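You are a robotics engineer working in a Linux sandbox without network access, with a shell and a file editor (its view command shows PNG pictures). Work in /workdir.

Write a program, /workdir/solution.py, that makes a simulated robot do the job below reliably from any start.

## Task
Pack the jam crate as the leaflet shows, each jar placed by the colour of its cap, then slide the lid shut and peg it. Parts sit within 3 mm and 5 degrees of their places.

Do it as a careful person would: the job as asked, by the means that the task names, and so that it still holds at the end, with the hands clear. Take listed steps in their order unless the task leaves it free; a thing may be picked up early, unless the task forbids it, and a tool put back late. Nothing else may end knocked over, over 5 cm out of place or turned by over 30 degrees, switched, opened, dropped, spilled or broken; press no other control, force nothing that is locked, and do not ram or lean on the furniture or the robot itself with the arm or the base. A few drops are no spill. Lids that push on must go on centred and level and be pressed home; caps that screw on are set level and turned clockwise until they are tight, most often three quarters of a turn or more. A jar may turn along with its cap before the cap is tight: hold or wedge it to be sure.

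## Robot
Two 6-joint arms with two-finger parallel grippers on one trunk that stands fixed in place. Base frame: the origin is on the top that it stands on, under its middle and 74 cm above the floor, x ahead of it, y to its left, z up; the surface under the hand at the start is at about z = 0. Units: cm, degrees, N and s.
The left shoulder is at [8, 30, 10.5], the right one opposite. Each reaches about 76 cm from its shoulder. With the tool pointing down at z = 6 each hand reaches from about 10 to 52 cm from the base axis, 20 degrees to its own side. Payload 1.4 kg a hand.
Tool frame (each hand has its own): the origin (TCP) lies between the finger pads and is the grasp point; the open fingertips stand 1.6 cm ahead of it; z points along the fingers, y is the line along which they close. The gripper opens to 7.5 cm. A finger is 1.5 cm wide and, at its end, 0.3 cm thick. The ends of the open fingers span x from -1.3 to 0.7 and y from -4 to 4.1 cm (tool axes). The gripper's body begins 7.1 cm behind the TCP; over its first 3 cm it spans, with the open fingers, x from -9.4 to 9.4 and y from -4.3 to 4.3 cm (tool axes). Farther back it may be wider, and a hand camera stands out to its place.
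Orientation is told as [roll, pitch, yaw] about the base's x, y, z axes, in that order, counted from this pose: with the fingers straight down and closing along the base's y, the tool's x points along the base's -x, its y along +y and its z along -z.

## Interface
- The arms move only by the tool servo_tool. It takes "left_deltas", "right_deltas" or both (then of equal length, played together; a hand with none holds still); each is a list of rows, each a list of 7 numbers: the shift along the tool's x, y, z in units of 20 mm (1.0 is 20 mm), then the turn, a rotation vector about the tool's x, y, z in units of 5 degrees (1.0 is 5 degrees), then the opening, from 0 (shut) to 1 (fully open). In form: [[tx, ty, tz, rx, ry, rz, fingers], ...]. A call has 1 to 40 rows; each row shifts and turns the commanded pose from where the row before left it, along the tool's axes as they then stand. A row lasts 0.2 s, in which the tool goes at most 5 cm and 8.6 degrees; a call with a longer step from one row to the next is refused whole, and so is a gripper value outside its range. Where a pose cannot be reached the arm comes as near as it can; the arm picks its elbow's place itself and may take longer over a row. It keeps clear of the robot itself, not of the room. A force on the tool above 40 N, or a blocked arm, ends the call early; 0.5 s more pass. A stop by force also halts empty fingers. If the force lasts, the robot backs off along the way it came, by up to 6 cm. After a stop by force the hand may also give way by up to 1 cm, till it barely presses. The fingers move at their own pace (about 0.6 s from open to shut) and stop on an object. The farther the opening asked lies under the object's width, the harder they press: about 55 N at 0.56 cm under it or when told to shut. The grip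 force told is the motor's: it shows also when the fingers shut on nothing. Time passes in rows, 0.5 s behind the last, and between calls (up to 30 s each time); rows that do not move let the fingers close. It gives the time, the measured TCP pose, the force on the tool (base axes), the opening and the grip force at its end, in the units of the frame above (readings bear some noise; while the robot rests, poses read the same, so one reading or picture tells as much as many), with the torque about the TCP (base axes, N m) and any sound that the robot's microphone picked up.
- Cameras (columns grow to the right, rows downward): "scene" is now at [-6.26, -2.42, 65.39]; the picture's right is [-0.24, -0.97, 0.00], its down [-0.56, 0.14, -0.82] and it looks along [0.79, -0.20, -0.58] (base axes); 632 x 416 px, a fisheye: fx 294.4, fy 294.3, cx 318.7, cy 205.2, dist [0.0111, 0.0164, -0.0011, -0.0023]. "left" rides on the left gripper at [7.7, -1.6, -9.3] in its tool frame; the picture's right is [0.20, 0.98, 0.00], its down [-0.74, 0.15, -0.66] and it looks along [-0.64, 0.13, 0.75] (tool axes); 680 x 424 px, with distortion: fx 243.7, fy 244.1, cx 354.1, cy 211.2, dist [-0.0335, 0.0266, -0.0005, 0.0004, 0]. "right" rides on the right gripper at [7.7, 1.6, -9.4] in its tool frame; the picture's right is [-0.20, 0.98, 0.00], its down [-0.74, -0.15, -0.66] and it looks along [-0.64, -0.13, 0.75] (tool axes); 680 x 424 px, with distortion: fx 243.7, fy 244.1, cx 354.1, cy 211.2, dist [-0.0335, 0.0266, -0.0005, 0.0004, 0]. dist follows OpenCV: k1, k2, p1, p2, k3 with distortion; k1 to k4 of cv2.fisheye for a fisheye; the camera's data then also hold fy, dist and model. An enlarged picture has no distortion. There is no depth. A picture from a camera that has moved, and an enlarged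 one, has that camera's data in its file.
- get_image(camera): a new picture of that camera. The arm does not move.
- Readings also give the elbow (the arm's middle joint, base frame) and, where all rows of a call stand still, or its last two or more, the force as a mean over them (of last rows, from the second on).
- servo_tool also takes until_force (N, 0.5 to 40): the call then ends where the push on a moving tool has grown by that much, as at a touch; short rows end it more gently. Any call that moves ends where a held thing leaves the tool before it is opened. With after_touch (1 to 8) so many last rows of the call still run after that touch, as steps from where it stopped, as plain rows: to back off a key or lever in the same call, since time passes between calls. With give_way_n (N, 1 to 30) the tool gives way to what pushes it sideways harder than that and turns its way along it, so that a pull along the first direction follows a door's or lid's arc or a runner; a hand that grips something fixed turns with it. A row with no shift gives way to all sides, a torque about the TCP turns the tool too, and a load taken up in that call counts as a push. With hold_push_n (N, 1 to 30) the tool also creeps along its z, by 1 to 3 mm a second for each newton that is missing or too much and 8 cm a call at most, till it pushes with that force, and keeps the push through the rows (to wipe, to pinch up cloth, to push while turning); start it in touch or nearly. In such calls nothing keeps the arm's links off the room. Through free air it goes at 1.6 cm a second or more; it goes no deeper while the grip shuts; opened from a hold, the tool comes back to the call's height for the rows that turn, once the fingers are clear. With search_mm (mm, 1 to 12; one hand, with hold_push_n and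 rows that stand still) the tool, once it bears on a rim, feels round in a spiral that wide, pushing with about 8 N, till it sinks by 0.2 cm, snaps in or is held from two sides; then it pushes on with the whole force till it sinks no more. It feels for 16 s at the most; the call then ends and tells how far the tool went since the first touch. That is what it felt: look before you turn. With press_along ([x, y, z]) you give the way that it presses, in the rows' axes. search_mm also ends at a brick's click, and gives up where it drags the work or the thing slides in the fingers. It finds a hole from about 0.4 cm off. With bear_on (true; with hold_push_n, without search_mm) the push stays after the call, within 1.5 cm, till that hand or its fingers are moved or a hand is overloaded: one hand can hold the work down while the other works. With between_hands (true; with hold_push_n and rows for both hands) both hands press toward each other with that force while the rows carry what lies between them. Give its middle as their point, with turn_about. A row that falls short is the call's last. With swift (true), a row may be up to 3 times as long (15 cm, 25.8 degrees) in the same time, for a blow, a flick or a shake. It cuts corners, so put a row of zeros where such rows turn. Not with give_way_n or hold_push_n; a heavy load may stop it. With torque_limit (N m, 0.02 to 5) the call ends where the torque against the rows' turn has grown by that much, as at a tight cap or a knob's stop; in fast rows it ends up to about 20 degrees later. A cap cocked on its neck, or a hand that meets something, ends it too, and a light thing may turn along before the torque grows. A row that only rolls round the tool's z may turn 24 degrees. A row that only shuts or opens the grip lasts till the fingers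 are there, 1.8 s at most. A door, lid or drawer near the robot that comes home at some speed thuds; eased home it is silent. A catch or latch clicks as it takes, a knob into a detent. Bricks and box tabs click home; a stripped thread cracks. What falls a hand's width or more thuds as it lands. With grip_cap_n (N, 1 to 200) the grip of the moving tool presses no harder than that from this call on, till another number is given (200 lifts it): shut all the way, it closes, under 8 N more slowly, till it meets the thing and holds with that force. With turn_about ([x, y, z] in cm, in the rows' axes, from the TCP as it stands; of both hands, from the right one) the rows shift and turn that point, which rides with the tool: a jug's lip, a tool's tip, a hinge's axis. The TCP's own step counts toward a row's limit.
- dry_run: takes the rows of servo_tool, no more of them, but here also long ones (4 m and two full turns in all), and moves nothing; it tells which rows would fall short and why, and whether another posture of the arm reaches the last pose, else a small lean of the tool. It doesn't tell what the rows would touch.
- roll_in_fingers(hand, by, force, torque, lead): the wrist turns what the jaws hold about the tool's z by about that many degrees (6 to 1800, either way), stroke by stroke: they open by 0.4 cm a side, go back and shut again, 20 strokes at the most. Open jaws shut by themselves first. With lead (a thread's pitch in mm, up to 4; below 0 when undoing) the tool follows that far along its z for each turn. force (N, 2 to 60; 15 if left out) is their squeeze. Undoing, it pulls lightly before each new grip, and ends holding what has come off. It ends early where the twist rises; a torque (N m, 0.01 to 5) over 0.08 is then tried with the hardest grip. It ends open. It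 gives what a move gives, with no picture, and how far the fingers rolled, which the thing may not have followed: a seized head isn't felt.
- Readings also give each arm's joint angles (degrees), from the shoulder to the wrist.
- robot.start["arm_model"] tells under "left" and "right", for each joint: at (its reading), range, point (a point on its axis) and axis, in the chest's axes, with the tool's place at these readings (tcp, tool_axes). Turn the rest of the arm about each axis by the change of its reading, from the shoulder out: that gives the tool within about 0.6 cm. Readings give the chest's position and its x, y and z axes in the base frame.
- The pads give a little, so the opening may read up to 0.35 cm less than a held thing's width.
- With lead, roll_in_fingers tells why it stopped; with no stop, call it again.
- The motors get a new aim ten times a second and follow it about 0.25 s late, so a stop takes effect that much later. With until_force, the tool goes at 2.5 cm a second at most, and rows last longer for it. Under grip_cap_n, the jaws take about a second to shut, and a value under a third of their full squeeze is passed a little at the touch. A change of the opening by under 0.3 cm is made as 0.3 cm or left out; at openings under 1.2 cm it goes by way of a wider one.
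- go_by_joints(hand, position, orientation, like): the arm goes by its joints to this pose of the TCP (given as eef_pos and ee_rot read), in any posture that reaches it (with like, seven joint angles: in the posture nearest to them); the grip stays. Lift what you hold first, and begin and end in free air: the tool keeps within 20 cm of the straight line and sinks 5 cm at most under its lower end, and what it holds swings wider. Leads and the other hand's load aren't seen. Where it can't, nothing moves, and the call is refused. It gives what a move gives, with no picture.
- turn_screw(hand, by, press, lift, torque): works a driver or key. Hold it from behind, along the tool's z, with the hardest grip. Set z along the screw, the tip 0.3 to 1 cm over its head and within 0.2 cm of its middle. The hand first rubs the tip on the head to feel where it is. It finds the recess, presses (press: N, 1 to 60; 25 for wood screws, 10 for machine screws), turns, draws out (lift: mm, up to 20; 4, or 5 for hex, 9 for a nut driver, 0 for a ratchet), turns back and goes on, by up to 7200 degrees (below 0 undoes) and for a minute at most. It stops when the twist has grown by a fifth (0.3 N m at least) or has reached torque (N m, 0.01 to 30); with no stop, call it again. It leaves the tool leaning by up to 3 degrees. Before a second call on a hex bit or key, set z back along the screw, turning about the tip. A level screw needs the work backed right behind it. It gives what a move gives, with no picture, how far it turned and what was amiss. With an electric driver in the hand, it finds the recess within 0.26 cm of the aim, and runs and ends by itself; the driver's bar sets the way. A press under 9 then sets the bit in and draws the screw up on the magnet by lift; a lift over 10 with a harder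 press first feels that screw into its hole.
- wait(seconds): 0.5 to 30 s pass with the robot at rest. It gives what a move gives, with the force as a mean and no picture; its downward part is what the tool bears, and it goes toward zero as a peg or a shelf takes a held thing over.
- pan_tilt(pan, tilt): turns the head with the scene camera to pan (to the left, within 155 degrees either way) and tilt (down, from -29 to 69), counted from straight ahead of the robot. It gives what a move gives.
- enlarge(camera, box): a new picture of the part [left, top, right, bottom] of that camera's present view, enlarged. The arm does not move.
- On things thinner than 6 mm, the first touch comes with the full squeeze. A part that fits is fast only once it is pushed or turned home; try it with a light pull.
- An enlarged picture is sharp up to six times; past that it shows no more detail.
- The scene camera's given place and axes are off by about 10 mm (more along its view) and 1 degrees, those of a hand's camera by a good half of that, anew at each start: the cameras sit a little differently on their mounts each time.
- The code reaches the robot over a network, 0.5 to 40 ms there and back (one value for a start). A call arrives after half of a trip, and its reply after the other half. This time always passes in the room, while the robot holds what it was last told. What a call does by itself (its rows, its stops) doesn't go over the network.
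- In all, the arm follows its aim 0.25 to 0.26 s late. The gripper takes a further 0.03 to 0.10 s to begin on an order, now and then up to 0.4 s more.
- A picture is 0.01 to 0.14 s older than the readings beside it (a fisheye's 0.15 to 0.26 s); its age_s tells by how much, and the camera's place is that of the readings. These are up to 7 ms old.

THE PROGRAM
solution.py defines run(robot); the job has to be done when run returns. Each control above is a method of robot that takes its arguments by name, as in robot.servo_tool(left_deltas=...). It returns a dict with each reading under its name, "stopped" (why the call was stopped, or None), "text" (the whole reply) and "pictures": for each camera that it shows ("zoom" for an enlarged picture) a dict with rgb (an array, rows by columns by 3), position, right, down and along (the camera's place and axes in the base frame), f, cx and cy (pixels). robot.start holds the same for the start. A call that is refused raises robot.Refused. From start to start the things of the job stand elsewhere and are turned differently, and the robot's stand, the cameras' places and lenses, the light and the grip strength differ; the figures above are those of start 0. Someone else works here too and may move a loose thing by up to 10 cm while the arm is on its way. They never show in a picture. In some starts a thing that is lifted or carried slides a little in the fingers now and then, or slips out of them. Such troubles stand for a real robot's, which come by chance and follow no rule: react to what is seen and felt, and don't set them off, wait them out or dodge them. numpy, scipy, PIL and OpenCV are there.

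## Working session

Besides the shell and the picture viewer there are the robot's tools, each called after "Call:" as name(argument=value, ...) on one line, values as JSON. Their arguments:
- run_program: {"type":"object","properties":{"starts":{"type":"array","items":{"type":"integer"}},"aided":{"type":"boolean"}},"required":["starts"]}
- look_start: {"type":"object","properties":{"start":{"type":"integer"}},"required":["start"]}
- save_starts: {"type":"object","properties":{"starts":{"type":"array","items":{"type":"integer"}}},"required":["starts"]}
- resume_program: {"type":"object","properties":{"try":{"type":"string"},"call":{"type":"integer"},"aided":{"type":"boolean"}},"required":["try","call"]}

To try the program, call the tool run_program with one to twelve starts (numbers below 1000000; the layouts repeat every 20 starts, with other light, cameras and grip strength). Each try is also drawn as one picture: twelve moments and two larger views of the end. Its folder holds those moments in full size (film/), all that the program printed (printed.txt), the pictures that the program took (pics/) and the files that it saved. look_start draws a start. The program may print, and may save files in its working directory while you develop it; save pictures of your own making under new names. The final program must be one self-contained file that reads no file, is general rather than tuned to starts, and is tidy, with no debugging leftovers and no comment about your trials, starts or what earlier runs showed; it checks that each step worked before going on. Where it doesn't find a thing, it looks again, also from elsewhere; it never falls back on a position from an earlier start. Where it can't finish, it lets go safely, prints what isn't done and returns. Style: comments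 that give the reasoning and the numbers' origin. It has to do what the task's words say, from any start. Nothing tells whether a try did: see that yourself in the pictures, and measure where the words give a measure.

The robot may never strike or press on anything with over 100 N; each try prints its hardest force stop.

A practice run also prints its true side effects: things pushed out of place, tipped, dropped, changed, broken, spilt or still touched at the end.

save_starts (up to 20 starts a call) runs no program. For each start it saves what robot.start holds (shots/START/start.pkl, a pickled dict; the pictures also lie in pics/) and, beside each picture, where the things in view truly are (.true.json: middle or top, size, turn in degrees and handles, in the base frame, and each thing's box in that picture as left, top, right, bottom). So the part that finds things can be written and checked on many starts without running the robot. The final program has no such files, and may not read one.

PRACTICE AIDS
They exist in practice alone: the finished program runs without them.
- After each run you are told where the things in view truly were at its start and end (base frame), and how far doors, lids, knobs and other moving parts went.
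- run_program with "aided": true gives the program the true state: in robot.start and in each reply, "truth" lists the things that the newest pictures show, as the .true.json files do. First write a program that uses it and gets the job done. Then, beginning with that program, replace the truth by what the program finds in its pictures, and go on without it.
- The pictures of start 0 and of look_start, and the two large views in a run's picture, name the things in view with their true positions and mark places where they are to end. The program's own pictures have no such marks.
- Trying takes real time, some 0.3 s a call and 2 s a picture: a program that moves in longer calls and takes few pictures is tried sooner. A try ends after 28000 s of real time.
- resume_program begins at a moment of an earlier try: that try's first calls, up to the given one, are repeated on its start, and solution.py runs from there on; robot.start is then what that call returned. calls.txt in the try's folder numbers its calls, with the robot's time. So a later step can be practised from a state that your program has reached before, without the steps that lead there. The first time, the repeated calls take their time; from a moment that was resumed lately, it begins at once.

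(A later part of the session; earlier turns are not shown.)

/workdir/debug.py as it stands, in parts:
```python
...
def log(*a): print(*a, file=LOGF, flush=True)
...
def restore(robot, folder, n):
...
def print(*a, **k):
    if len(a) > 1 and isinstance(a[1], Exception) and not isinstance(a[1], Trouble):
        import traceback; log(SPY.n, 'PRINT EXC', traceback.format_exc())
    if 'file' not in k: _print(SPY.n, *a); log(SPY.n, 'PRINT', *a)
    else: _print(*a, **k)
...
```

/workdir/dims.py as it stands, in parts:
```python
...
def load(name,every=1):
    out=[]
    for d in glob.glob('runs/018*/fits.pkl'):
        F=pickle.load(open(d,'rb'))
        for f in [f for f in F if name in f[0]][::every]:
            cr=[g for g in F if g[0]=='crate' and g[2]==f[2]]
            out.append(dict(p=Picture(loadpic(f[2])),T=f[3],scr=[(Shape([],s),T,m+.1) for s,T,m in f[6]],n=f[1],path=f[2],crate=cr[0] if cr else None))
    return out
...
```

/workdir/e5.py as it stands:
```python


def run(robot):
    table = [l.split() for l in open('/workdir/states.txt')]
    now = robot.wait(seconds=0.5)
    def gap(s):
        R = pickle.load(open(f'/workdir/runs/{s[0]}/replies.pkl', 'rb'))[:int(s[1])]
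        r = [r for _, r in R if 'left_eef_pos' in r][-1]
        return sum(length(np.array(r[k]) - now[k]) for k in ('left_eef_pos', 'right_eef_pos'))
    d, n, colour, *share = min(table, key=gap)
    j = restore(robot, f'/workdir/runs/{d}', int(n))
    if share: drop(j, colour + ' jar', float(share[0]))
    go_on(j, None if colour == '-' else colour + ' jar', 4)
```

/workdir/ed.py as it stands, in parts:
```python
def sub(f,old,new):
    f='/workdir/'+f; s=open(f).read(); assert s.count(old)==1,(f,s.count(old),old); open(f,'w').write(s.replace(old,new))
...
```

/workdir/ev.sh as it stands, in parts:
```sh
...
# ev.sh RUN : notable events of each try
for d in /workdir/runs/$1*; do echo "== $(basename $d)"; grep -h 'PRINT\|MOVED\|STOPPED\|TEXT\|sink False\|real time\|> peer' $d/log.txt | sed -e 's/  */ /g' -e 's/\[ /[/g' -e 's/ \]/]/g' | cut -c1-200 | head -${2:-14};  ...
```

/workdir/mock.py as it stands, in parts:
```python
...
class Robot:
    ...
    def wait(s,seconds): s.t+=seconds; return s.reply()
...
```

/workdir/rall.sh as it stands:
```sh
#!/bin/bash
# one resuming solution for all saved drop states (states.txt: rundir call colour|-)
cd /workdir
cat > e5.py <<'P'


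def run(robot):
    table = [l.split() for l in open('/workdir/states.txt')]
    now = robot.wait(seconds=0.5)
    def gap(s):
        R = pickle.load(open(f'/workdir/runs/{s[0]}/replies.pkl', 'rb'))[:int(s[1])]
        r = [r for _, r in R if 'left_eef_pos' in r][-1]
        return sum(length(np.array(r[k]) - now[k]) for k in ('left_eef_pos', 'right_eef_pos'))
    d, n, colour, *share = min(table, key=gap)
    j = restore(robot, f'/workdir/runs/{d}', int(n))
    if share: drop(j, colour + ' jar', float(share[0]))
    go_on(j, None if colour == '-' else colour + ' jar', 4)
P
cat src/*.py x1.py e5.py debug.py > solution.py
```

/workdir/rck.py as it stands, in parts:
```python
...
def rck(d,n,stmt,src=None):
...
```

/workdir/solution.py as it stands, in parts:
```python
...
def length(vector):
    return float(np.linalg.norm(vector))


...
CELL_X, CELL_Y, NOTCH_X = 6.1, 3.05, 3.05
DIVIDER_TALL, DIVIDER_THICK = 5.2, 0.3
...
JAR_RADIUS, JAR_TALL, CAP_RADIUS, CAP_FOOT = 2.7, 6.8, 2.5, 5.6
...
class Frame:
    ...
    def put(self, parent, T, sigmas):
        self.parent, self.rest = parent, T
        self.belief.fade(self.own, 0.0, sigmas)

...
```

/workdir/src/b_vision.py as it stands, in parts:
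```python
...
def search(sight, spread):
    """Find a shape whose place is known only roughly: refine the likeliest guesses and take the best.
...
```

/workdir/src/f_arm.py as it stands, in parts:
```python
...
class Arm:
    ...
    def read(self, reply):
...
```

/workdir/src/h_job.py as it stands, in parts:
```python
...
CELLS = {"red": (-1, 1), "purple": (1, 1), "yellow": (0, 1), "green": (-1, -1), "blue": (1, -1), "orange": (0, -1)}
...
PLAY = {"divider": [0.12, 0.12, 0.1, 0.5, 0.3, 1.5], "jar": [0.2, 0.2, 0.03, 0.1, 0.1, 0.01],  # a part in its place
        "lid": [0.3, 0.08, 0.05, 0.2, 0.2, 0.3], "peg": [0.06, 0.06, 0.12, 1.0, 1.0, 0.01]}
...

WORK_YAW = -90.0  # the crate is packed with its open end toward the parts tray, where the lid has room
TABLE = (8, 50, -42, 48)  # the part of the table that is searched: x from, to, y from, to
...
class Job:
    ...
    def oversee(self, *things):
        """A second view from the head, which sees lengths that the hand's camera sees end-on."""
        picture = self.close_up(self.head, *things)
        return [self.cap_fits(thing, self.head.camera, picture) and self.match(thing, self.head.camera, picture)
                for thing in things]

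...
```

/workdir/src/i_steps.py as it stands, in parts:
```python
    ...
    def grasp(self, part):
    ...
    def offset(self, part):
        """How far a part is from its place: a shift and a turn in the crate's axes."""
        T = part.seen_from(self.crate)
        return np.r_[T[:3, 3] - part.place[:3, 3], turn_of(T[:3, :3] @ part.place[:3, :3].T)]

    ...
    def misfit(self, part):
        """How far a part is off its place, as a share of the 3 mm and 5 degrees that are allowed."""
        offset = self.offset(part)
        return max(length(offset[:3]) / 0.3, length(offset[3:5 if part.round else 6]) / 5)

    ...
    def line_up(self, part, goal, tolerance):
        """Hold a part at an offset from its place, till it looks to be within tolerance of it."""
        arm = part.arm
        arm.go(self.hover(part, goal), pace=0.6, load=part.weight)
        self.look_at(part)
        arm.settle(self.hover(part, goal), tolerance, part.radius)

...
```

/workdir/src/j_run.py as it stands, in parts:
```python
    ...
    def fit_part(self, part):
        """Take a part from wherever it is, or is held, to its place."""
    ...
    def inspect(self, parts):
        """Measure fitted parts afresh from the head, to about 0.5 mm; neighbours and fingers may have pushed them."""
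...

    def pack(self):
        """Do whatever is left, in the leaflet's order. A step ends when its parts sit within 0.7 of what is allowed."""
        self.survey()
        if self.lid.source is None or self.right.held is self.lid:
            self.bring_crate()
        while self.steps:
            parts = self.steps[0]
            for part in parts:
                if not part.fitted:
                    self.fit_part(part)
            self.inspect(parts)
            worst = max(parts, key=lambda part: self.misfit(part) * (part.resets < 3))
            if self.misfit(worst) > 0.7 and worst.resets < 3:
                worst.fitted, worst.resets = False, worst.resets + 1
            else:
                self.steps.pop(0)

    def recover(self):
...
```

```bash
cd /workdir; cat sk.py | head -30; cat > /tmp/sk2.py <<'P'
import pickle,sys,glob,re,numpy as np
def wrap(a,p): return (a+p/2)%p-p/2
for d in sorted(sum([glob.glob(f'/workdir/runs/{r}_*') for r in sys.argv[1:]],[])):
    try: R=pickle.load(open(d+'/replies.pkl','rb'))
    except Exception: continue
    marks=[(int(l.split()[0]),l.split('>')[1].strip()) for l in open(d+'/log.txt') if re.search(r'> (fit_part|inspect)',l)]
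    out=[]
    for n,m in marks[3:]:
        t=None
        for k in range(n-1,-1,-1):
            t=R[k][1].get('truth')
            if isinstance(t,dict): t=t.get('things')
            if t and sum('short' in x['name'] for x in t)==2 and any(x['name']=='jam crate' for x in t): break
        c=[x for x in t if x['name']=='jam crate'][0]
        s=sorted([x for x in t if 'short' in x['name']],key=lambda x:-x['centre'][1])
        out.append(m.replace('fit_part ','')[:3]+':'+','.join(f"{wrap(x['yaw']-c['yaw']-90,180):.0f}" for x in s))
    print(d[-12:],' '.join(out[1:-3]))
P
python3 /tmp/sk2.py 024 025
```

```text
import re,sys,glob,collections
C=collections.defaultdict(list)
for d in sorted(sum([glob.glob('runs/'+a+'*') for a in sys.argv[1:]],[])):
    L=open(d+'/log.txt').read()
    for m in re.finditer(r'> sink (.*?) ([\d.]+) *\n(.*?)sink (True|False)',L,re.S):
        n=m.group(3).count(' go ')-1; name=m.group(1).split()[-1] if 'jar' in m.group(1) else m.group(1).replace('first ','').replace('second ','')
        C[name,round(float(m.group(2)),1)].append(n if m.group(4)=='True' else 'X')
for k,v in C.items(): print(k,dict(collections.Counter(v)))
/024_start48 ins:0,0 red:0,0 pur:-2,0 yel:-2,1 gre:-2,1 blu:-1,1 ora:-1,1 ins:-1,1 yel:-1,1 ins:-1,0 lid:-1,0 lid:-1,0
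/024_start49 ins:0,0 red:0,0 pur:-2,0 yel:-2,0 gre:-2,0 blu:1,0 ora:2,0 ins:2,1 lid:2,1
/024_start50 ins:0,1 red:0,1 pur:-4,0 yel:-3,1 gre:-3,2 blu:-1,1 ora:0,0 ins:0,0 lid:0,0
/024_start51 ins:0,0 red:0,0 pur:-1,0 yel:-1,0 gre:-1,0 blu:0,1 ora:-1,-1 ins:-1,-1 ora:-1,-1 ins:0,0 lid:0,0
/024_start52 
/024_start53 ins:0,0 red:0,0 pur:0,0 yel:0,1 gre:0,1 blu:0,1 ora:0,0 ins:0,0 lid:0,0 ins:0,0
/024_start54 ins:0,0 red:0,0 pur:0,0 yel:0,1 gre:1,2 blu:1,2 ora:1,1 ins:0,1 lid:0,1
/024_start55 ins:0,1 red:0,1 pur:0,0 yel:0,0 gre:6,0 blu:6,0 ora:6,-2 ins:3,-2 lid:3,-2
/024_start56 ins:0,0 red:0,0 pur:-1,0 yel:-1,0 gre:-1,0 blu:-1,0 ora:-1,0 ins:-1,0 lid:-1,0 lid:-1,0 ins:-1,0
/024_start57 ins:0,0 red:0,0 pur:0,0 yel:0,1 gre:0,1 blu:1,0 ora:1,-1 ins:0,0 lid:0,0
/024_start58 ins:0,0 red:0,0 pur:0,0 yel:0,0 gre:0,0 blu:0,0 ora:0,0 ins:0,0 lid:0,0
/024_start59 ins:-1,0 red:-1,0 pur:-1,0 yel:-1,0 gre:3,-1 blu:4,-1 ora:4,-1 ins:3,-1 lid:3,-1
/025_start47 ins:-1,0 red:-1,0 pur:0,0 yel:0,1 gre:0,2 blu:0,2 ora:0,1 ins:-6,1 gre:-6,1 ins:-1,1 lid:-1,1
/025_start52 ins:0,0 red:0,0 pur:0,0 yel:0,0 gre:0,0 blu:0,0 ora:0,-1 ins:0,-1 lid:0,-1
/025_start60 ins:0,0 red:0,0 pur:0,0 yel:0,1 gre:1,-2 blu:1,-2 ora:1,-5 ins:1,-3 pur:1,-3 ins:1,-1 lid:1,-1
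/025_start61 ins:0,0 red:0,0 pur:0,0 yel:0,1 gre:0,1 gre:0,1 blu:0,1 blu:0,1 ora:0,0 ins:0,0 lid:0,0
/025_start62 ins:0,0 red:0,0 pur:0,0 yel:0,2 gre:0,2 blu:0,2 ora:0,-2 ins:0,-2 lid:0,-2
/025_start63 ins:0,0 red:0,0 pur:1,1 yel:1,2 gre:4,2 blu:4,2 ora:3,-1 ins:1,-1 lid:1,-1
/025_start64 ins:-1,-1 red:-1,-1 pur:0,0 yel:0,0 gre:0,2 blu:0,2 ora:0,-1 ins:0,-1 lid:0,-1
/025_start65 ins:0,0 red:0,0 pur:0,0 yel:0,1 gre:0,1 blu:0,1 ora:0,1 ins:0,1 lid:0,1
/025_start66 ins:-1,-1 red:-1,-1 pur:-2,-1 yel:-1,1 gre:-1,1 blu:-1,1 ora:-1,-1 ins:-1,-1 lid:-1,-1
/025_start67 ins:0,0 red:0,0 pur:0,0 yel:0,2 gre:0,2 blu:0,2 ora:0,-1 ins:0,-1 lid:0,-1
/025_start68 ins:0,0 red:0,0 pur:0,0 yel:-1,1 gre:-1,1 blu:-1,1 ora:-1,0 ora:-1,0 ins:-1,0 lid:-1,0
/025_start72 ins:1,1 red:1,1 pur:-1,0 yel:0,1 gre:0,1 blu:1,1 ora:1,0 ins:1,0 lid:1,0
```

```bash
cd /workdir && cat rck.py dev.py | head -90; ls runs/025_start47/pics | head -8; head -5 runs/025_start47/calls.txt; grep -n 'inspect\|INSPECT' runs/025_start47/log.txt | cut -c1-120
```

```text
"""replay from a checkpoint with the try's own program; collects accepted fits"""
from replay import *
def rck(d,n,stmt,src=None):
    d=os.path.abspath(d); G={}; os.makedirs('/tmp/rp',exist_ok=True); cwd=os.getcwd(); os.chdir('/tmp/rp')
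    exec(open(src or d+'/solution.py').read(),G); r=Replay(d,n); S=G['Spy'](r); G['SPY']=S; out=[]; F=G['Fit']; a0=F.accept
    def acc(s): a0(s); out.append((s.thing.name,r.n,r.path,s.pose,s.share,s.count,[(sh.solids,T,m) for sh,T,m in s._screens]))
    r.path=None; F.accept=acc; j=G['restore'](S,d,n); out.clear()
    try: exec(stmt,G,dict(j=j))
    except (EOFError,AssertionError,G['Trouble']) as e: pass
    os.chdir(cwd); return out,G,j
import json, cv2, numpy as np, glob
np.set_printoptions(precision=2,suppress=True,linewidth=200)
def source(upto='z'):
    return ''.join(open(f).read() for f in sorted(glob.glob('/workdir/src/*.py')) if f.split('/')[-1][0]<=upto)
def loadpic(path):
    c=json.load(open(path[:-4]+'.json')); c['rgb']=cv2.imread(path)[:,:,::-1].copy(); return c
def pic(run,n,cam='*'):
    return loadpic(sorted(glob.glob(f'/workdir/runs/{run}*/pics/{n:03d}_{cam}.png'))[0])
000_left.json
000_left.png
000_right.json
000_right.png
000_scene.json
000_scene.png
003_scene.json
003_scene.png
1 1.3 s pan_tilt
2 2.3 s wait
3 2.3 s get_image
4 3.6 s go_by_joints
5 6.1 s servo_tool
177:  85 t=142 > inspect 
182:87 INSPECT | lon [ 0.08 -0.06] 0.33
316: 151 t=239 > inspect 
323:153 INSPECT | fir [-0.01  0.06] 0.21 | sec [ 0.09 -0.01] 0.31
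811: 370 t=507 > inspect 
832:372 INSPECT | red [0.02 0.04] 0.14 | pur [-0.04  0.1 ] 0.36 | yel [ 0.1  -0.05] 0.36 | gre [-0.31  0.02] 1.04 | blu 
881: 397 t=539 > inspect 
902:399 INSPECT | red [0.01 0.04] 0.12 | pur [-0.04  0.11] 0.38 | yel [ 0.08 -0.04] 0.30 | gre [0.   0.01] 0.03 | blu [-
1008: 444 t=616 > inspect 
1014:446 INSPECT | lid [-0.12 -0.08] 0.49
1077: 476 t=661 > inspect 
1083:478 INSPECT | peg [ 0.06 -0.01] 0.21
```

```bash
cd /workdir && cat replay.py; cat > dv.py <<'P'
"""how well the head measures the short dividers at the inspection of the jars"""
from rck import *
import re,glob,pickle
def wrap(a,p): return (a+p/2)%p-p/2
src='/tmp/dev_sol.py'; os.system('cat /workdir/src/*.py /workdir/debug.py > '+src)
for d in sorted(sum([glob.glob(f'/workdir/runs/{r}_*') for r in sys.argv[1:]],[])):
    L=open(d+'/log.txt').read().split('\n'); ins=[int(l.split()[0]) for l in L if '> inspect' in l]; res=[l for l in L if 'INSPECT' in l]
    for n,r in zip(ins,res):
        if 'red' not in r or 'pur' not in r: continue
        out,G,j=rck(d,n,'j.inspect(j.jars+j.shorts)',src)
        t=getattr(G['SPY'],'last_truth',None); t=t.get('things') if isinstance(t,dict) else t; tr=''
        if t:
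            c=[x for x in t if x['name']=='jam crate'][0]; s=sorted([x for x in t if 'short' in x['name']],key=lambda x:-x['centre'][1])
            tr=[wrap(x['yaw']-c['yaw']-90,180) for x in s]
        print(d[-12:],n,[(round(o[4],2),o[5]) for o in out if 'short' in o[0]],[G['np'].round(j.offset(s)[[0,1,5]],2) if s.known else None for s in j.shorts],tr,flush=True)
P
OMP_NUM_THREADS=1 python3 dv.py 025 024 2>&1 | sed -e 's/array//g' -e 's/  */ /g' | cut -c1-170
```

```text
"""Replay a recorded try with the very same program; dumps accepted fits. usage: replay.py SOLUTION RUNDIR"""
import sys,pickle,glob,os,numpy as np
from dev import loadpic
class Refused(Exception): pass
class Replay:
    Refused=Refused
    def __init__(s,d,at=0):
        s.start=pickle.load(open(d+'/start.pkl','rb')); s.R=pickle.load(open(d+'/replies.pkl','rb')); s.n=at
        P=[p for p in sorted(glob.glob(d+'/pics/*.png')) if '/000_' not in p]; s.P=dict(zip([i for i,(n,_) in enumerate(s.R) if n in('get_image','enlarge')],P))
    def __getattr__(s,name):
        def call(**kw):
            if s.n>=len(s.R): raise EOFError
            n,r=s.R[s.n]; assert n==name,(s.n,n,name); r=dict(r)
            if s.n in s.P: s.path=s.P[s.n]; r['pictures']={s.path.split('_')[-1][:-4]:loadpic(s.path)}
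            s.n+=1; return r
        return call
if __name__=='__main__':
    d=os.path.abspath(sys.argv[2]); src=open(sys.argv[1]).read(); src=src[:src.index('# ---- development aids')]
    G={}; exec(src,G); r=Replay(d); out=[]; F=G['Fit']; i0,a0=F.__init__,F.accept
    def ini(s,thing,camera,picture,screens,*a,**k): i0(s,thing,camera,picture,screens,*a,**k); s.scr=screens; picture.path=getattr(picture,'path',r.__dict__.get('path'))  ; s.path=picture.path
    def acc(s): a0(s); out.append((s.thing.name,r.n,s.path,s.pose,s.share,s.count,[(sh.solids,T,m) for sh,T,m in s.scr]))
    F.__init__,F.accept=ini,acc
    try: G['run'](r)
    except (EOFError,AssertionError) as e: print('ended',r.n,len(r.R),repr(e))
    pickle.dump(out,open(d+'/fits.pkl','wb')); print(d,len(out),r.n)
/024_start48 391 [(0.95, 90), (1.0, 97)] [([-0.06, -0.01, -1.15]), ([0.05, 0. , 0.83])] [-1.0, 1.0]
/024_start48 420 [(0.95, 90), (1.0, 98)] [([-0.07, -0.03, -1.07]), ([ 0.08, 0.01, -0.3 ])] [-1.0, 0.0]
/024_start49 394 [(0.97, 84), (1.0, 98)] [([-0.04, 0.02, 1.67]), ([-0.04, 0. , 0.95])] [2.0, 1.0]
/024_start50 385 [(0.98, 79), (1.0, 90)] [([-0.07, -0.03, -0.08]), ([-0.12, -0.01, 0.01])] [0.0, 0.0]
/024_start51 390 [(0.95, 82), (1.0, 93)] [([-0.05, -0. , -0.18]), ([-0.08, 0. , -0.46])] [-1.0, -1.0]
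/024_start51 422 [(0.95, 82), (1.0, 96)] [([-0.05, 0.02, -0.16]), ([-0.06, 0.01, -0.28])] [0.0, 0.0]
/024_start53 382 [(0.97, 80), (1.0, 95)] [([-0.07, 0.03, -0.01]), ([-0.04, 0.01, 0.6 ])] [0.0, 0.0]
/024_start54 402 [(0.99, 71), (0.97, 79)] [([ 0.02, -0. , 0.45]), ([-0. , -0.09, 1.11])] [0.0, 1.0]
/024_start55 387 [(0.97, 86), (1.0, 94)] [([-0.1 , -0.08, 2.67]), ([-0.04, 0.01, -1.48])] [3.0, -2.0]
/024_start56 397 [(0.96, 92), (1.0, 107)] [([-0.11, -0.09, -0.76]), ([0.17, 0.01, 0.07])] [-1.0, 0.0]
/024_start57 393 [(0.97, 85), (1.0, 110)] [([-0.09, -0.05, 0.39]), ([-0.05, 0.01, 0.77])] [0.0, 0.0]
/024_start58 374 [(1.0, 92), (0.96, 82)] [([-0.15, 0. , -0.24]), ([-0.02, -0.05, -0.1 ])] [0.0, 0.0]
/024_start59 374 [(0.95, 86), (1.0, 89)] [([-0.03, -0. , 2.99]), ([-0.19, -0.02, -0.25])] [3.0, -1.0]
/025_start47 370 [(0.99, 76), (1.0, 92)] [([-0.08, -0.13, -6.57]), ([0.2 , 0.01, 0.93])] [-6.0, 1.0]
/025_start47 397 [(0.97, 81), (1.0, 93)] [([-0.01, -0.02, -1.65]), ([0.2 , 0.01, 0.94])] [-1.0, 1.0]
/025_start52 398 [(1.0, 103), (0.98, 81)] [([-0.08, 0.01, 0.04]), ([-0.05, -0.02, -0.63])] [0.0, -1.0]
/025_start60 362 [(0.93, 91), (0.98, 95)] [([-0.03, 0.08, 1.42]), ([-0.1 , 0.01, -2.75])] [1.0, -3.0]
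/025_start60 385 [(0.92, 93), (1.0, 99)] [([-0.05, 0.09, 1.5 ]), ([-0.01, 0.01, -0.34])] [1.0, -1.0]
/025_start61 409 [(0.99, 83), (1.0, 94)] [([-0. , -0.03, -0.03]), ([-0.15, -0.01, 0.44])] [0.0, 0.0]
/025_start62 367 [(0.98, 82), (0.96, 86)] [([-0.09, -0.02, 0.17]), ([-0.02, -0.06, -1.6 ])] [0.0, -2.0]
/025_start63 366 [(0.97, 80), (1.0, 93)] [([-0.07, -0.04, 1.51]), ([-0.14, 0. , -0.76])] [1.0, -1.0]
/025_start64 365 [(0.96, 83), (1.0, 97)] [([-0.05, -0.09, -0.41]), ([ 0.05, 0.01, -1.39])] [0.0, -1.0]
/025_start65 373 [(0.97, 84), (1.0, 97)] [([-0.08, -0.01, 0.01]), ([-0.03, 0. , 1.11])] [0.0, 1.0]
/025_start66 384 [(0.99, 80), (0.92, 90)] [([-0.06, -0.04, -1.02]), ([-0.09, -0.05, -0.94])] [-1.0, -1.0]
/025_start67 367 [(0.96, 85), (1.0, 98)] [([-0.08, 0.07, -0. ]), ([-0.03, 0.01, -0.5 ])] [0.0, -1.0]
/025_start68 389 [(0.95, 89), (0.96, 94)] [([-0.09, -0.05, -0.23]), ([-0.03, -0.02, 0.74])] [-1.0, 0.0]
/025_start72 387 [(1.0, 95), (0.98, 81)] [([0.03, 0. , 0.31]), ([ 0.01, -0.04, -0.23])] [1.0, 0.0]
```

```bash
cd /workdir && cat > /tmp/p.py <<'P'
import sys; sys.path.insert(0,'/workdir')
from ed import *
sub('src/j_run.py','''    def pack(self):''','''    def dividers_square(self):
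        """The jars may have turned a short divider about its notch; if so, start to put it right.

        No fingers fit between the jars, so the end jar that it has turned toward is gripped and pushes it back.
        """
        for divider in self.shorts:
            divider.put(self.crate, divider.place, PLAY["divider"])
        self.oversee(*self.shorts)
        for divider in self.shorts:
            shift, *_, skew = self.offset(divider)
            if abs(skew) > 0.7 * TURN_ALLOWED and divider.resets < 3:
                along = np.sign(divider.place[0, 3])
                jar = next(jar for jar in self.jars if CELLS[jar.colour] == (along, -along * np.sign(skew)))
                jar.fitted, divider.resets = False, divider.resets + 1
                self.grasp(jar)
                play = CELL_X - NOTCH_X - DIVIDER_THICK / 2 - JAR_RADIUS
                self.line_up(jar, (shift - along * play, 0, 0.7, 0, 0, 0), 0.1)
                return False
        return True

    def pack(self):''')
sub('src/j_run.py','''            else:
                self.steps.pop(0)''','''            elif parts is not self.jars or self.dividers_square():
                self.steps.pop(0)''')
sub('src/i_steps.py','''        """How far a part is off its place, as a share of the 3 mm and 5 degrees that are allowed."""
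        offset = self.offset(part)
        return max(length(offset[:3]) / 0.3, length(offset[3:5 if part.round else 6]) / 5)''','''        """How far a part is off its place, as a share of what is allowed."""
        offset = self.offset(part)
        return max(length(offset[:3]) / SHIFT_ALLOWED, length(offset[3:5 if part.round else 6]) / TURN_ALLOWED)''')
sub('src/h_job.py','''WORK_YAW = -90.0''','''SHIFT_ALLOWED, TURN_ALLOWED = 0.3, 5.0  # how far the task lets a part be off its place
WORK_YAW = -90.0''')
P
python3 /tmp/p.py; cat rs.sh
cat > e6.py <<'P'


def run(robot):
    table = [l.split() for l in open('/workdir/states2.txt')]
    now = robot.wait(seconds=0.5)
    def gap(s):
        R = pickle.load(open(f'/workdir/runs/{s[0]}/replies.pkl', 'rb'))[:int(s[1])]
        r = [r for _, r in R if 'left_eef_pos' in r][-1]
        return sum(length(np.array(r[k]) - now[k]) for k in ('left_eef_pos', 'right_eef_pos'))
    d, n, lim = min(table, key=gap)
    j = restore(robot, f'/workdir/runs/{d}', int(n))
    globals()['LIM'] = float(lim)
    j.steps = [j.jars]
    j.inspect(j.jars)
    for k in range(3):
        ok = j.dividers_square(); log(SPY.n, 'PRINT square', ok, [j.offset(s)[[0, 5]] for s in j.shorts])
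        if ok: break
        for p in j.jars:
            if not p.fitted: j.fit_part(p)
        j.inspect(j.jars)
P
cat > states2.txt <<'P'
024_start55 387 1.3
024_start59 374 2.0
025_start60 362 2.0
025_start47 370 3.5
P
cat src/*.py e6.py debug.py | sed 's/abs(skew) > 0.7 \* TURN_ALLOWED/abs(skew) > LIM/' > solution.py; python3 -c "import ast;ast.parse(open('solution.py').read())"
```

```text
#!/bin/bash
# rs.sh RUNDIR N 'python statements using j' : build a resuming solution.py
cd /workdir
printf '\n\ndef run(robot):\n    j = restore(robot, "/workdir/runs/%s", %s)\n    %s\n' "$1" "$2" "$3" > e5.py
cat src/*.py e5.py debug.py > solution.py
```

Call:
resume_program(try="024_start55", call=387, aided=true)

```text
start 55: the program ran to its end; ended at 654 s after 107 calls; force stops 0; side effects: none; picture: runs/059_start55/film.png
truly, at the start (base frame, cm): jam crate middle [32.7, 4.9, 4.5], turned -19.0 degrees; long divider middle [43.9, -24.6, 3.0], turned -93.0 degrees; short divider middle [38.8, -17.4, 3.0], turned -93.0 degrees; short divider middle [38.1, -31.0, 3.0], turned -93.0 degrees; strawberry jam jar middle [33.0, 21.6, 3.8], turned -125.0 degrees; quince jam jar middle [41.8, 30.4, 3.8], turned -111.0 degrees; plum jam jar middle [24.2, 21.6, 3.8], turned -97.0 degrees; gooseberry jam jar middle [41.8, 21.6, 3.8], turned -83.0 degrees; apricot jam jar middle [24.2, 30.4, 3.8], turned -69.0 degrees; blueberry jam jar middle [33.0, 30.4, 3.8], turned -55.0 degrees; sliding lid middle [28.1, -21.4, 3.0], turned -93.0 degrees; lid peg middle [26.8, -34.4, 2.3], turned -93.0 degrees; green tray middle [33.0, 26.0, 0.8], turned -90.0 degrees; green tray middle [33.4, -24.0, 1.1], turned -93.0 degrees; yellow t-shirt middle [43.7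, 53.6, 3.4], its own corners (two of the hem, then the upper outer ends) [[43.7, 46.7, 0.2], [43.7, 52.4, 0.1], [53.0, 56.5, 0.1], [35.5, 47.7, 0.5]], the middle of its top edge [44.2, 62.7, 0.2], 21% lying open; jam crate leaflet middle [60.0, 6.0, 13.3], turned -90.0 degrees
truly, at the end (base frame, cm): jam crate middle [23.1, 3.9, 4.5], turned -89.0 degrees; long divider middle [23.1, 3.9, 3.2], turned -89.0 degrees; short divider middle [23.0, 6.9, 3.2], turned -178.0 degrees; short divider middle [23.1, 0.8, 3.2], turned 180.0 degrees; strawberry jam jar middle [26.0, 9.9, 4.0], turned 20.0 degrees; quince jam jar middle [26.1, 3.9, 4.0], turned -110.0 degrees; plum jam jar middle [26.2, -2.0, 4.0], turned -97.0 degrees; gooseberry jam jar middle [20.0, 9.9, 4.0], turned -7.0 degrees; apricot jam jar middle [20.0, 3.8, 4.0], turned -28.0 degrees; blueberry jam jar middle [20.3, -2.0, 4.0], turned -54.0 degrees; sliding lid middle [28.1, -21.4, 3.0], turned -93.0 degrees; lid peg middle [26.9, -34.4, 2.3], turned -93.0 degrees; green tray middle [33.0, 26.0, 0.8], turned -90.0 degrees; green tray middle [33.5, -24.0, 1.1], turned -93.0 degrees; yellow t-shirt middle [43.7, 53.6, 3.4], its own corners (two of the hem, then the upper outer ends) [[43.7, 46.7, 0.2], [43.7, 52.4, 0.1], [53.0, 56.5, 0.1], [35.5, 47.7, 0.5]], the middle of its top edge [44.2, 62.7, 0.2], 21% lying open
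```

Call:
resume_program(try="025_start60", call=362, aided=true)

```text
start 60: the program ran to its end; ended at 596 s after 72 calls; force stops 0; side effects: none; picture: runs/060_start60/film.png
truly, at the start (base frame, cm): jam crate middle [37.3, 1.9, 4.5], turned -94.0 degrees; long divider middle [44.0, -25.0, 3.0], turned -90.0 degrees; short divider middle [38.5, -18.2, 3.0], turned -90.0 degrees; short divider middle [38.5, -31.8, 3.0], turned -90.0 degrees; strawberry jam jar middle [31.2, 21.9, 3.8], turned -123.0 degrees; quince jam jar middle [39.7, 31.0, 3.8], turned -109.0 degrees; plum jam jar middle [22.4, 21.7, 3.8], turned -95.0 degrees; gooseberry jam jar middle [40.0, 22.2, 3.8], turned -81.0 degrees; apricot jam jar middle [22.1, 30.5, 3.8], turned -67.0 degrees; blueberry jam jar middle [30.9, 30.7, 3.8], turned -53.0 degrees; sliding lid middle [28.0, -22.8, 3.0], turned -90.0 degrees; lid peg middle [27.5, -35.8, 2.3], turned -90.0 degrees; green tray middle [33.5, -25.0, 1.1], turned -90.0 degrees; green tray middle [31.1, 26.3, 0.8], turned -88.0 degrees; yellow t-shirt middle [43.7, 53.6, 3.4], its own corners (two of the hem, then the upper outer ends) [[43.7, 46.7, 0.2], [43.7, 52.4, 0.1], [53.0, 56.5, 0.1], [35.5, 47.7, 0.5]], the middle of its top edge [44.2, 62.7, 0.2], 21% lying open; jam crate leaflet middle [59.2, 8.4, 13.3], turned -88.0 degrees
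truly, at the end (base frame, cm): jam crate middle [23.6, 2.7, 4.5], turned -90.0 degrees; long divider middle [23.6, 2.8, 3.2], turned -90.0 degrees; short divider middle [23.6, 5.8, 3.2], turned -179.0 degrees; short divider middle [23.6, -0.3, 3.2], turned 178.0 degrees; strawberry jam jar middle [26.7, 8.8, 4.0], turned 102.0 degrees; quince jam jar middle [26.5, 2.6, 4.0], turned -109.0 degrees; plum jam jar middle [26.7, -3.2, 4.0], turned -98.0 degrees; gooseberry jam jar middle [20.6, 8.9, 4.0], turned -10.0 degrees; apricot jam jar middle [20.5, 2.7, 4.0], turned -28.0 degrees; blueberry jam jar middle [20.5, -3.3, 4.0], turned -55.0 degrees; sliding lid middle [28.0, -22.7, 3.0], turned -90.0 degrees; lid peg middle [27.6, -35.8, 2.3], turned -90.0 degrees; green tray middle [31.1, 26.3, 0.8], turned -88.0 degrees; green tray middle [33.6, -25.0, 1.1], turned -90.0 degrees; yellow t-shirt middle [43.7, 53.6, 3.4], its own corners (two of the hem, then the upper outer ends) [[43.7, 46.7, 0.2], [43.7, 52.4, 0.1], [53.0, 56.5, 0.1], [35.5, 47.7, 0.5]], the middle of its top edge [44.2, 62.7, 0.2], 21% lying open
```

Call:
resume_program(try="025_start47", call=370, aided=true)

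```text
start 47: the program ran to its end; ended at 550 s after 37 calls; force stops 0; side effects: none; picture: runs/061_start47/film.png
truly, at the start (base frame, cm): jam crate middle [37.4, 3.0, 4.5], turned -89.0 degrees; long divider middle [43.8, -25.8, 3.0], turned -90.0 degrees; short divider middle [38.3, -19.1, 3.0], turned -90.0 degrees; short divider middle [38.4, -32.7, 3.0], turned -90.0 degrees; strawberry jam jar middle [33.0, 21.6, 3.8], turned -125.0 degrees; quince jam jar middle [41.8, 30.4, 3.8], turned -111.0 degrees; plum jam jar middle [24.2, 21.6, 3.8], turned -97.0 degrees; gooseberry jam jar middle [41.8, 21.6, 3.8], turned -83.0 degrees; apricot jam jar middle [24.2, 30.4, 3.8], turned -69.0 degrees; blueberry jam jar middle [33.0, 30.4, 3.8], turned -55.0 degrees; sliding lid middle [27.8, -23.7, 3.0], turned -90.0 degrees; lid peg middle [27.4, -36.8, 2.3], turned -90.0 degrees; green tray middle [33.0, 26.0, 0.8], turned -90.0 degrees; green tray middle [33.3, -25.9, 1.1], turned -90.0 degrees; yellow t-shirt middle [43.7, 53.6, 3.4], its own corners (two of the hem, then the upper outer ends) [[43.7, 46.7, 0.2], [43.7, 52.4, 0.1], [53.0, 56.5, 0.1], [35.5, 47.7, 0.5]], the middle of its top edge [44.2, 62.7, 0.2], 21% lying open; jam crate leaflet middle [59.1, 5.0, 13.3], turned -90.0 degrees
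truly, at the end (base frame, cm): jam crate middle [25.3, 2.3, 4.5], turned -89.0 degrees; long divider middle [25.3, 2.3, 3.2], turned -89.0 degrees; short divider middle [25.2, 5.4, 3.2], turned 179.0 degrees; short divider middle [25.3, -0.8, 3.2], turned 2.0 degrees; strawberry jam jar middle [28.3, 8.5, 4.0], turned 101.0 degrees; quince jam jar middle [28.3, 2.3, 4.0], turned -110.0 degrees; plum jam jar middle [28.6, -3.6, 4.0], turned -97.0 degrees; gooseberry jam jar middle [22.2, 8.4, 4.0], turned -8.0 degrees; apricot jam jar middle [22.2, 2.3, 4.0], turned -28.0 degrees; blueberry jam jar middle [22.5, -3.8, 4.0], turned -54.0 degrees; sliding lid middle [27.7, -23.7, 3.0], turned -90.0 degrees; lid peg middle [27.3, -36.8, 2.3], turned -90.0 degrees; green tray middle [33.0, 26.0, 0.8], turned -90.0 degrees; green tray middle [33.2, -25.9, 1.1], turned -90.0 degrees; yellow t-shirt middle [43.7, 53.6, 3.4], its own corners (two of the hem, then the upper outer ends) [[43.7, 46.7, 0.2], [43.7, 52.4, 0.1], [53.0, 56.5, 0.1], [35.5, 47.7, 0.5]], the middle of its top edge [44.2, 62.7, 0.2], 21% lying open
```

```bash
cd /workdir && for r in 059 060 061; do echo == $r; grep -h 'PRINT\|PROBE\|> grasp\|STOPPED' runs/$r*/log.txt | sed -e 's/  */ /g' -e 's/\[ /[/g' -e 's/ \]/]/g' -e 's/array//g' -e 's/PROBE true crate[^|]*/TRUE/' | cut -c1-260; done
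```

```text
== 059
389 TRUE| red [-0.15 -0.04] | pur [0.05 -0.06] | yel [0.05 -0.05] | gre [0.05 0.06] | blu [-0.05 0.04] | ora [0.05 -0.05] | fir [-0.05 -0.05 -0.] yaw 3.0 | sec [0.05 0.05 -0.] yaw -2.0 | lon [0.1 -0. -0.]
 390 t=519 > grasp red jar
405 PRINT square False [([-0.09, 2.65]), ([0.05, -1.54])]
418 TRUE| red [0.15 -0.05] | pur [0.05 -0.06] | yel [0.05 -0.05] | gre [0.05 0.06] | blu [-0.05 0.04] | ora [0.05 -0.05] | fir [0.05 -0.05 -0.] yaw 1.0 | sec [0.05 0.05 -0.] yaw -2.0 | lon [0.1 -0. -0.]
 419 t=564 > grasp purple jar
437 PRINT square False [([-0.01, 1.27]), ([0. , -1.6])]
454 TRUE| red [0.15 -0.05] | pur [-0.15 -0.05] | yel [0.05 -0.05] | gre [0.05 0.06] | blu [-0.05 0.04] | ora [0.05 -0.05] | fir [0.05 -0.05 -0.] yaw 1.0 | sec [0.05 0.05 -0.] yaw 3.0 | lon [0.1 -0. -0.]
 455 t=609 > grasp blue jar
470 PRINT square False [([-0.01, 1.21]), ([0.07, 2.7])]
493 TRUE| red [0.15 -0.05] | pur [-0.15 -0.05] | yel [0.05 -0.05] | gre [0.05 0.06] | blu [-0.25 0.15] | ora [0.05 -0.05] | fir [0.05 -0.05 -0.] yaw 1.0 | sec [0.05 -0.05 -0.] yaw -1.0 | lon [0. 0. -0.]
== 060
364 TRUE| red [0. 0.05] | pur [0.1 -0.25] | yel [0.1 -0.15] | gre [-0.1 0.05] | blu [-0.1 0.05] | ora [0. -0.05] | fir [-0.05 0. 0.] yaw 1.0 | sec [-0.05 0. 0.] yaw -3.0 | lon [-0.1 0. 0.]
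 365 t=510 > grasp purple jar
379 PRINT square False [([-0.05, 1.42]), ([-0.06, -2.87])]
404 TRUE| red [0. 0.05] | pur [-0.2 0.05] | yel [0.1 -0.15] | gre [-0.1 0.05] | blu [-0.1 0.05] | ora [0. -0.05] | fir [-0.05 0. 0.] yaw 1.0 | sec [0.05 0. 0.] yaw 2.0 | lon [-0.1 -0.1 0.]
 405 t=560 > grasp blue jar
418 PRINT square False [([-0.11, 1.48]), ([0.11, 2.12])]
432 TRUE| red [0. 0.05] | pur [-0.2 0.05] | yel [0.1 -0.15] | gre [-0.1 0.05] | blu [-0.1 -0.05] | ora [0. -0.05] | fir [-0.05 0. 0.] yaw 1.0 | sec [-0.05 0. 0.] yaw -2.0 | lon [-0.1 0. 0.]
433 PRINT square True [([-0.09, 1.43]), ([-0.04, -1.92])]
== 061
372 TRUE| red [-0.05 0.06] | pur [-0.04 0.14] | yel [0.05 -0.05] | gre [-0.35 0.06] | blu [-0.05 0.14] | ora [0.05 -0.05] | fir [-0.05 -0.05 -0.] yaw -6.0 | sec [0.05 -0.05 -0.] yaw 1.0 | lon [0. 0. -0.]
 373 t=514 > grasp green jar
392 PRINT square False [([-0.1 , -6.57]), ([0.18, 1.04])]
405 TRUE| red [-0.05 0.06] | pur [-0.14 0.15] | yel [0.05 -0.05] | gre [-0.05 0.06] | blu [-0.05 0.14] | ora [-0.05 -0.05] | fir [-0.05 -0.05 -0.] yaw -2.0 | sec [0.05 -0.05 -0.] yaw 1.0 | lon [0. 0. -0.]
406 PRINT square True [([-0.06, -2.51]), ([0.17, 0.98])]
```

```bash
cd /workdir; cp -r src src_061; ./rall.sh
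```

```text
(no output)
```

Call:
resume_program(try="026_start2", call=411, aided=true)

```text
start 2: the program ran to its end; ended at 700 s after 89 calls; force stops 0; side effects: none; picture: runs/062_start2/film.png
truly, at the start (base frame, cm): jam crate middle [34.4, 4.2, 4.5], turned -179.0 degrees; long divider middle [44.0, -25.0, 3.0], turned -90.0 degrees; short divider middle [38.5, -18.2, 3.0], turned -90.0 degrees; short divider middle [38.5, -31.8, 3.0], turned -90.0 degrees; strawberry jam jar middle [33.0, 21.6, 3.8], turned -125.0 degrees; quince jam jar middle [41.8, 30.4, 3.8], turned -111.0 degrees; plum jam jar middle [24.2, 21.6, 3.8], turned -97.0 degrees; gooseberry jam jar middle [41.8, 21.6, 3.8], turned -83.0 degrees; apricot jam jar middle [24.2, 30.4, 3.8], turned -69.0 degrees; blueberry jam jar middle [33.0, 30.4, 3.8], turned -55.0 degrees; sliding lid middle [28.0, -22.8, 3.0], turned -90.0 degrees; lid peg middle [27.5, -35.8, 2.3], turned -90.0 degrees; green tray middle [33.0, 26.0, 0.8], turned -90.0 degrees; green tray middle [33.5, -25.0, 1.1], turned -90.0 degrees; yellow t-shirt middle [43.7, 53.6, 3.4], its own corners (two of the hem, then the upper outer ends) [[43.7, 46.7, 0.2], [43.7, 52.4, 0.1], [53.0, 56.5, 0.1], [35.5, 47.7, 0.5]], the middle of its top edge [44.2, 62.7, 0.2], 21% lying open; jam crate leaflet middle [59.0, 4.8, 13.3], turned -90.0 degrees
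truly, at the end (base frame, cm): jam crate middle [22.3, 3.2, 4.5], turned -91.0 degrees; strawberry jam jar middle [25.6, 9.3, 4.0], turned 98.0 degrees; quince jam jar middle [25.2, 3.2, 4.0], turned -112.0 degrees; gooseberry jam jar middle [19.5, 9.5, 4.0], turned -10.0 degrees; blueberry jam jar middle [18.9, -2.8, 4.0], turned -54.0 degrees; sliding lid middle [22.2, 2.5, 9.0], turned -91.0 degrees; lid peg middle [22.0, -6.6, 8.3], turned -71.0 degrees; green tray middle [33.0, 26.0, 0.8], turned -90.0 degrees; green tray middle [33.5, -25.0, 1.1], turned -90.0 degrees; yellow t-shirt middle [43.7, 53.6, 3.4], its own corners (two of the hem, then the upper outer ends) [[43.7, 46.7, 0.2], [43.7, 52.4, 0.1], [53.0, 56.5, 0.1], [35.5, 47.7, 0.5]], the middle of its top edge [44.2, 62.7, 0.2], 21% lying open
```

Call:
resume_program(try="026_start0", call=510, aided=true)

```text
start 0: the program ran to its end; ended at 817 s after 60 calls; force stops 0; side effects: none; picture: runs/063_start0/film.png
truly, at the start (base frame, cm): jam crate middle [37.3, 1.9, 4.5], turned -94.0 degrees; long divider middle [44.0, -25.0, 3.0], turned -90.0 degrees; short divider middle [38.5, -18.2, 3.0], turned -90.0 degrees; short divider middle [38.5, -31.8, 3.0], turned -90.0 degrees; strawberry jam jar middle [31.2, 21.9, 3.8], turned -123.0 degrees; quince jam jar middle [39.7, 31.0, 3.8], turned -109.0 degrees; plum jam jar middle [22.4, 21.7, 3.8], turned -95.0 degrees; gooseberry jam jar middle [40.0, 22.2, 3.8], turned -81.0 degrees; apricot jam jar middle [22.1, 30.5, 3.8], turned -67.0 degrees; blueberry jam jar middle [30.9, 30.7, 3.8], turned -53.0 degrees; sliding lid middle [28.0, -22.8, 3.0], turned -90.0 degrees; lid peg middle [27.5, -35.8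, 2.3], turned -90.0 degrees; green tray middle [33.5, -25.0, 1.1], turned -90.0 degrees; green tray middle [31.1, 26.3, 0.8], turned -88.0 degrees; yellow t-shirt middle [43.7, 53.6, 3.4], its own corners (two of the hem, then the upper outer ends) [[43.7, 46.7, 0.2], [43.7, 52.4, 0.1], [53.0, 56.5, 0.1], [35.5, 47.7, 0.5]], the middle of its top edge [44.2, 62.7, 0.2], 21% lying open; jam crate leaflet middle [59.2, 8.4, 13.3], turned -88.0 degrees
truly, at the end (base frame, cm): jam crate middle [23.0, 3.0, 4.5], turned -90.0 degrees; long divider middle [23.0, 3.1, 3.2], turned -90.0 degrees; short divider middle [23.0, 6.2, 3.2], turned -177.0 degrees; short divider middle [23.0, 0.1, 3.2], turned -2.0 degrees; strawberry jam jar middle [26.0, 9.3, 4.0], turned 41.0 degrees; quince jam jar middle [26.0, 3.1, 4.0], turned -109.0 degrees; plum jam jar middle [26.0, -2.9, 4.0], turned -96.0 degrees; gooseberry jam jar middle [20.0, 9.2, 4.0], turned -10.0 degrees; apricot jam jar middle [20.2, 30.8, 3.6], turned -82.0 degrees; blueberry jam jar middle [19.9, -2.7, 4.0], turned -44.0 degrees; sliding lid middle [28.0, -22.8, 3.0], turned -90.0 degrees; lid peg middle [27.5, -35.8, 2.3], turned -90.0 degrees; green tray middle [31.1, 26.3, 0.8], turned -88.0 degrees; green tray middle [33.5, -25.0, 1.1], turned -90.0 degrees; yellow t-shirt middle [43.7, 53.6, 3.4], its own corners (two of the hem, then the upper outer ends) [[43.7, 46.7, 0.2], [43.7, 52.4, 0.1], [53.0, 56.5, 0.1], [35.5, 47.7, 0.5]], the middle of its top edge [44.2, 62.7, 0.2], 21% lying open
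```

Call:
resume_program(try="026_start6", call=168, aided=true)

```text
start 6: the program ran to its end; ended at 435 s after 82 calls; force stops 0; side effects: none; picture: runs/064_start6/film.png
truly, at the start (base frame, cm): jam crate middle [34.6, 0.9, 4.5], turned 166.0 degrees; long divider middle [44.0, -25.0, 3.0], turned -90.0 degrees; short divider middle [38.5, -18.2, 3.0], turned -90.0 degrees; short divider middle [38.5, -31.8, 3.0], turned -90.0 degrees; strawberry jam jar middle [33.0, 21.6, 3.8], turned -125.0 degrees; quince jam jar middle [41.8, 30.4, 3.8], turned -111.0 degrees; plum jam jar middle [24.2, 21.6, 3.8], turned -97.0 degrees; gooseberry jam jar middle [41.8, 21.6, 3.8], turned -83.0 degrees; apricot jam jar middle [24.2, 30.4, 3.8], turned -69.0 degrees; blueberry jam jar middle [33.0, 30.4, 3.8], turned -55.0 degrees; sliding lid middle [28.0, -22.8, 3.0], turned -90.0 degrees; lid peg middle [27.5, -35.8, 2.3], turned -90.0 degrees; green tray middle [33.0, 26.0, 0.8], turned -90.0 degrees; green tray middle [33.5, -25.0, 1.1], turned -90.0 degrees; yellow t-shirt middle [43.7, 53.6, 3.4], its own corners (two of the hem, then the upper outer ends) [[43.7, 46.7, 0.2], [43.7, 52.4, 0.1], [53.0, 56.5, 0.1], [35.5, 47.7, 0.5]], the middle of its top edge [44.2, 62.7, 0.2], 21% lying open; jam crate leaflet middle [59.6, 7.8, 13.3], turned -88.0 degrees
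truly, at the end (base frame, cm): jam crate middle [23.6, 3.8, 4.5], turned -91.0 degrees; long divider middle [23.6, 3.9, 3.2], turned -91.0 degrees; short divider middle [23.6, 6.9, 3.2], turned 179.0 degrees; short divider middle [23.6, 0.9, 3.2], turned -1.0 degrees; strawberry jam jar middle [36.7, 21.0, 3.1], turned -9.0 degrees; quince jam jar middle [41.8, 30.4, 3.8], turned -111.0 degrees; plum jam jar middle [22.6, 22.5, 3.8], turned -89.0 degrees; gooseberry jam jar middle [42.2, 21.6, 3.8], turned -85.0 degrees; apricot jam jar middle [24.2, 30.4, 3.8], turned -69.0 degrees; blueberry jam jar middle [33.0, 30.4, 3.8], turned -55.0 degrees; sliding lid middle [28.0, -22.8, 3.0], turned -90.0 degrees; lid peg middle [27.5, -35.8, 2.3], turned -90.0 degrees; green tray middle [33.0, 26.0, 0.8], turned -90.0 degrees; green tray middle [33.5, -25.0, 1.1], turned -90.0 degrees; jam crate leaflet middle [59.6, 7.8, 13.3], turned -88.0 degrees; yellow t-shirt middle [43.7, 53.6, 3.4], its own corners (two of the hem, then the upper outer ends) [[43.7, 46.7, 0.2], [43.7, 52.4, 0.1], [53.0, 56.5, 0.1], [35.5, 47.7, 0.5]], the middle of its top edge [44.2, 62.7, 0.2], 21% lying open
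```

Call:
resume_program(try="026_start7", call=204, aided=true)

```text
start 7: the program ran to its end; ended at 430 s after 76 calls; force stops 0; side effects: none; picture: runs/065_start7/film.png
truly, at the start (base frame, cm): jam crate middle [37.4, 3.0, 4.5], turned -89.0 degrees; long divider middle [43.8, -25.8, 3.0], turned -90.0 degrees; short divider middle [38.3, -19.1, 3.0], turned -90.0 degrees; short divider middle [38.4, -32.7, 3.0], turned -90.0 degrees; strawberry jam jar middle [33.0, 21.6, 3.8], turned -125.0 degrees; quince jam jar middle [41.8, 30.4, 3.8], turned -111.0 degrees; plum jam jar middle [24.2, 21.6, 3.8], turned -97.0 degrees; gooseberry jam jar middle [41.8, 21.6, 3.8], turned -83.0 degrees; apricot jam jar middle [24.2, 30.4, 3.8], turned -69.0 degrees; blueberry jam jar middle [33.0, 30.4, 3.8], turned -55.0 degrees; sliding lid middle [27.8, -23.7, 3.0], turned -90.0 degrees; lid peg middle [27.4, -36.8, 2.3], turned -90.0 degrees; green tray middle [33.0, 26.0, 0.8], turned -90.0 degrees; green tray middle [33.3, -25.9, 1.1], turned -90.0 degrees; yellow t-shirt middle [43.7, 53.6, 3.4], its own corners (two of the hem, then the upper outer ends) [[43.7, 46.7, 0.2], [43.7, 52.4, 0.1], [53.0, 56.5, 0.1], [35.5, 47.7, 0.5]], the middle of its top edge [44.2, 62.7, 0.2], 21% lying open; jam crate leaflet middle [59.1, 5.0, 13.3], turned -90.0 degrees
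truly, at the end (base frame, cm): jam crate middle [24.2, 2.8, 4.5], turned -89.0 degrees; long divider middle [24.2, 2.7, 3.2], turned -89.0 degrees; short divider middle [24.1, 5.8, 3.2], turned -179.0 degrees; short divider middle [24.2, -0.4, 3.2], turned 1.0 degrees; strawberry jam jar middle [27.1, 8.8, 4.0], turned 101.0 degrees; quince jam jar middle [41.8, 30.4, 3.8], turned -111.0 degrees; plum jam jar middle [29.0, 25.1, 3.1], turned 1.0 degrees; gooseberry jam jar middle [41.8, 21.6, 3.8], turned -83.0 degrees; apricot jam jar middle [24.2, 30.5, 3.8], turned -68.0 degrees; blueberry jam jar middle [33.2, 30.6, 3.8], turned -56.0 degrees; sliding lid middle [27.8, -23.7, 3.0], turned -90.0 degrees; lid peg middle [27.4, -36.8, 2.3], turned -90.0 degrees; green tray middle [33.0, 26.0, 0.8], turned -90.0 degrees; green tray middle [33.3, -25.9, 1.1], turned -90.0 degrees; yellow t-shirt middle [43.7, 53.6, 3.4], its own corners (two of the hem, then the upper outer ends) [[43.7, 46.7, 0.2], [43.7, 52.4, 0.1], [53.0, 56.5, 0.1], [35.5, 47.7, 0.5]], the middle of its top edge [44.2, 62.7, 0.2], 21% lying open; jam crate leaflet middle [59.1, 5.0, 13.3], turned -90.0 degrees
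```

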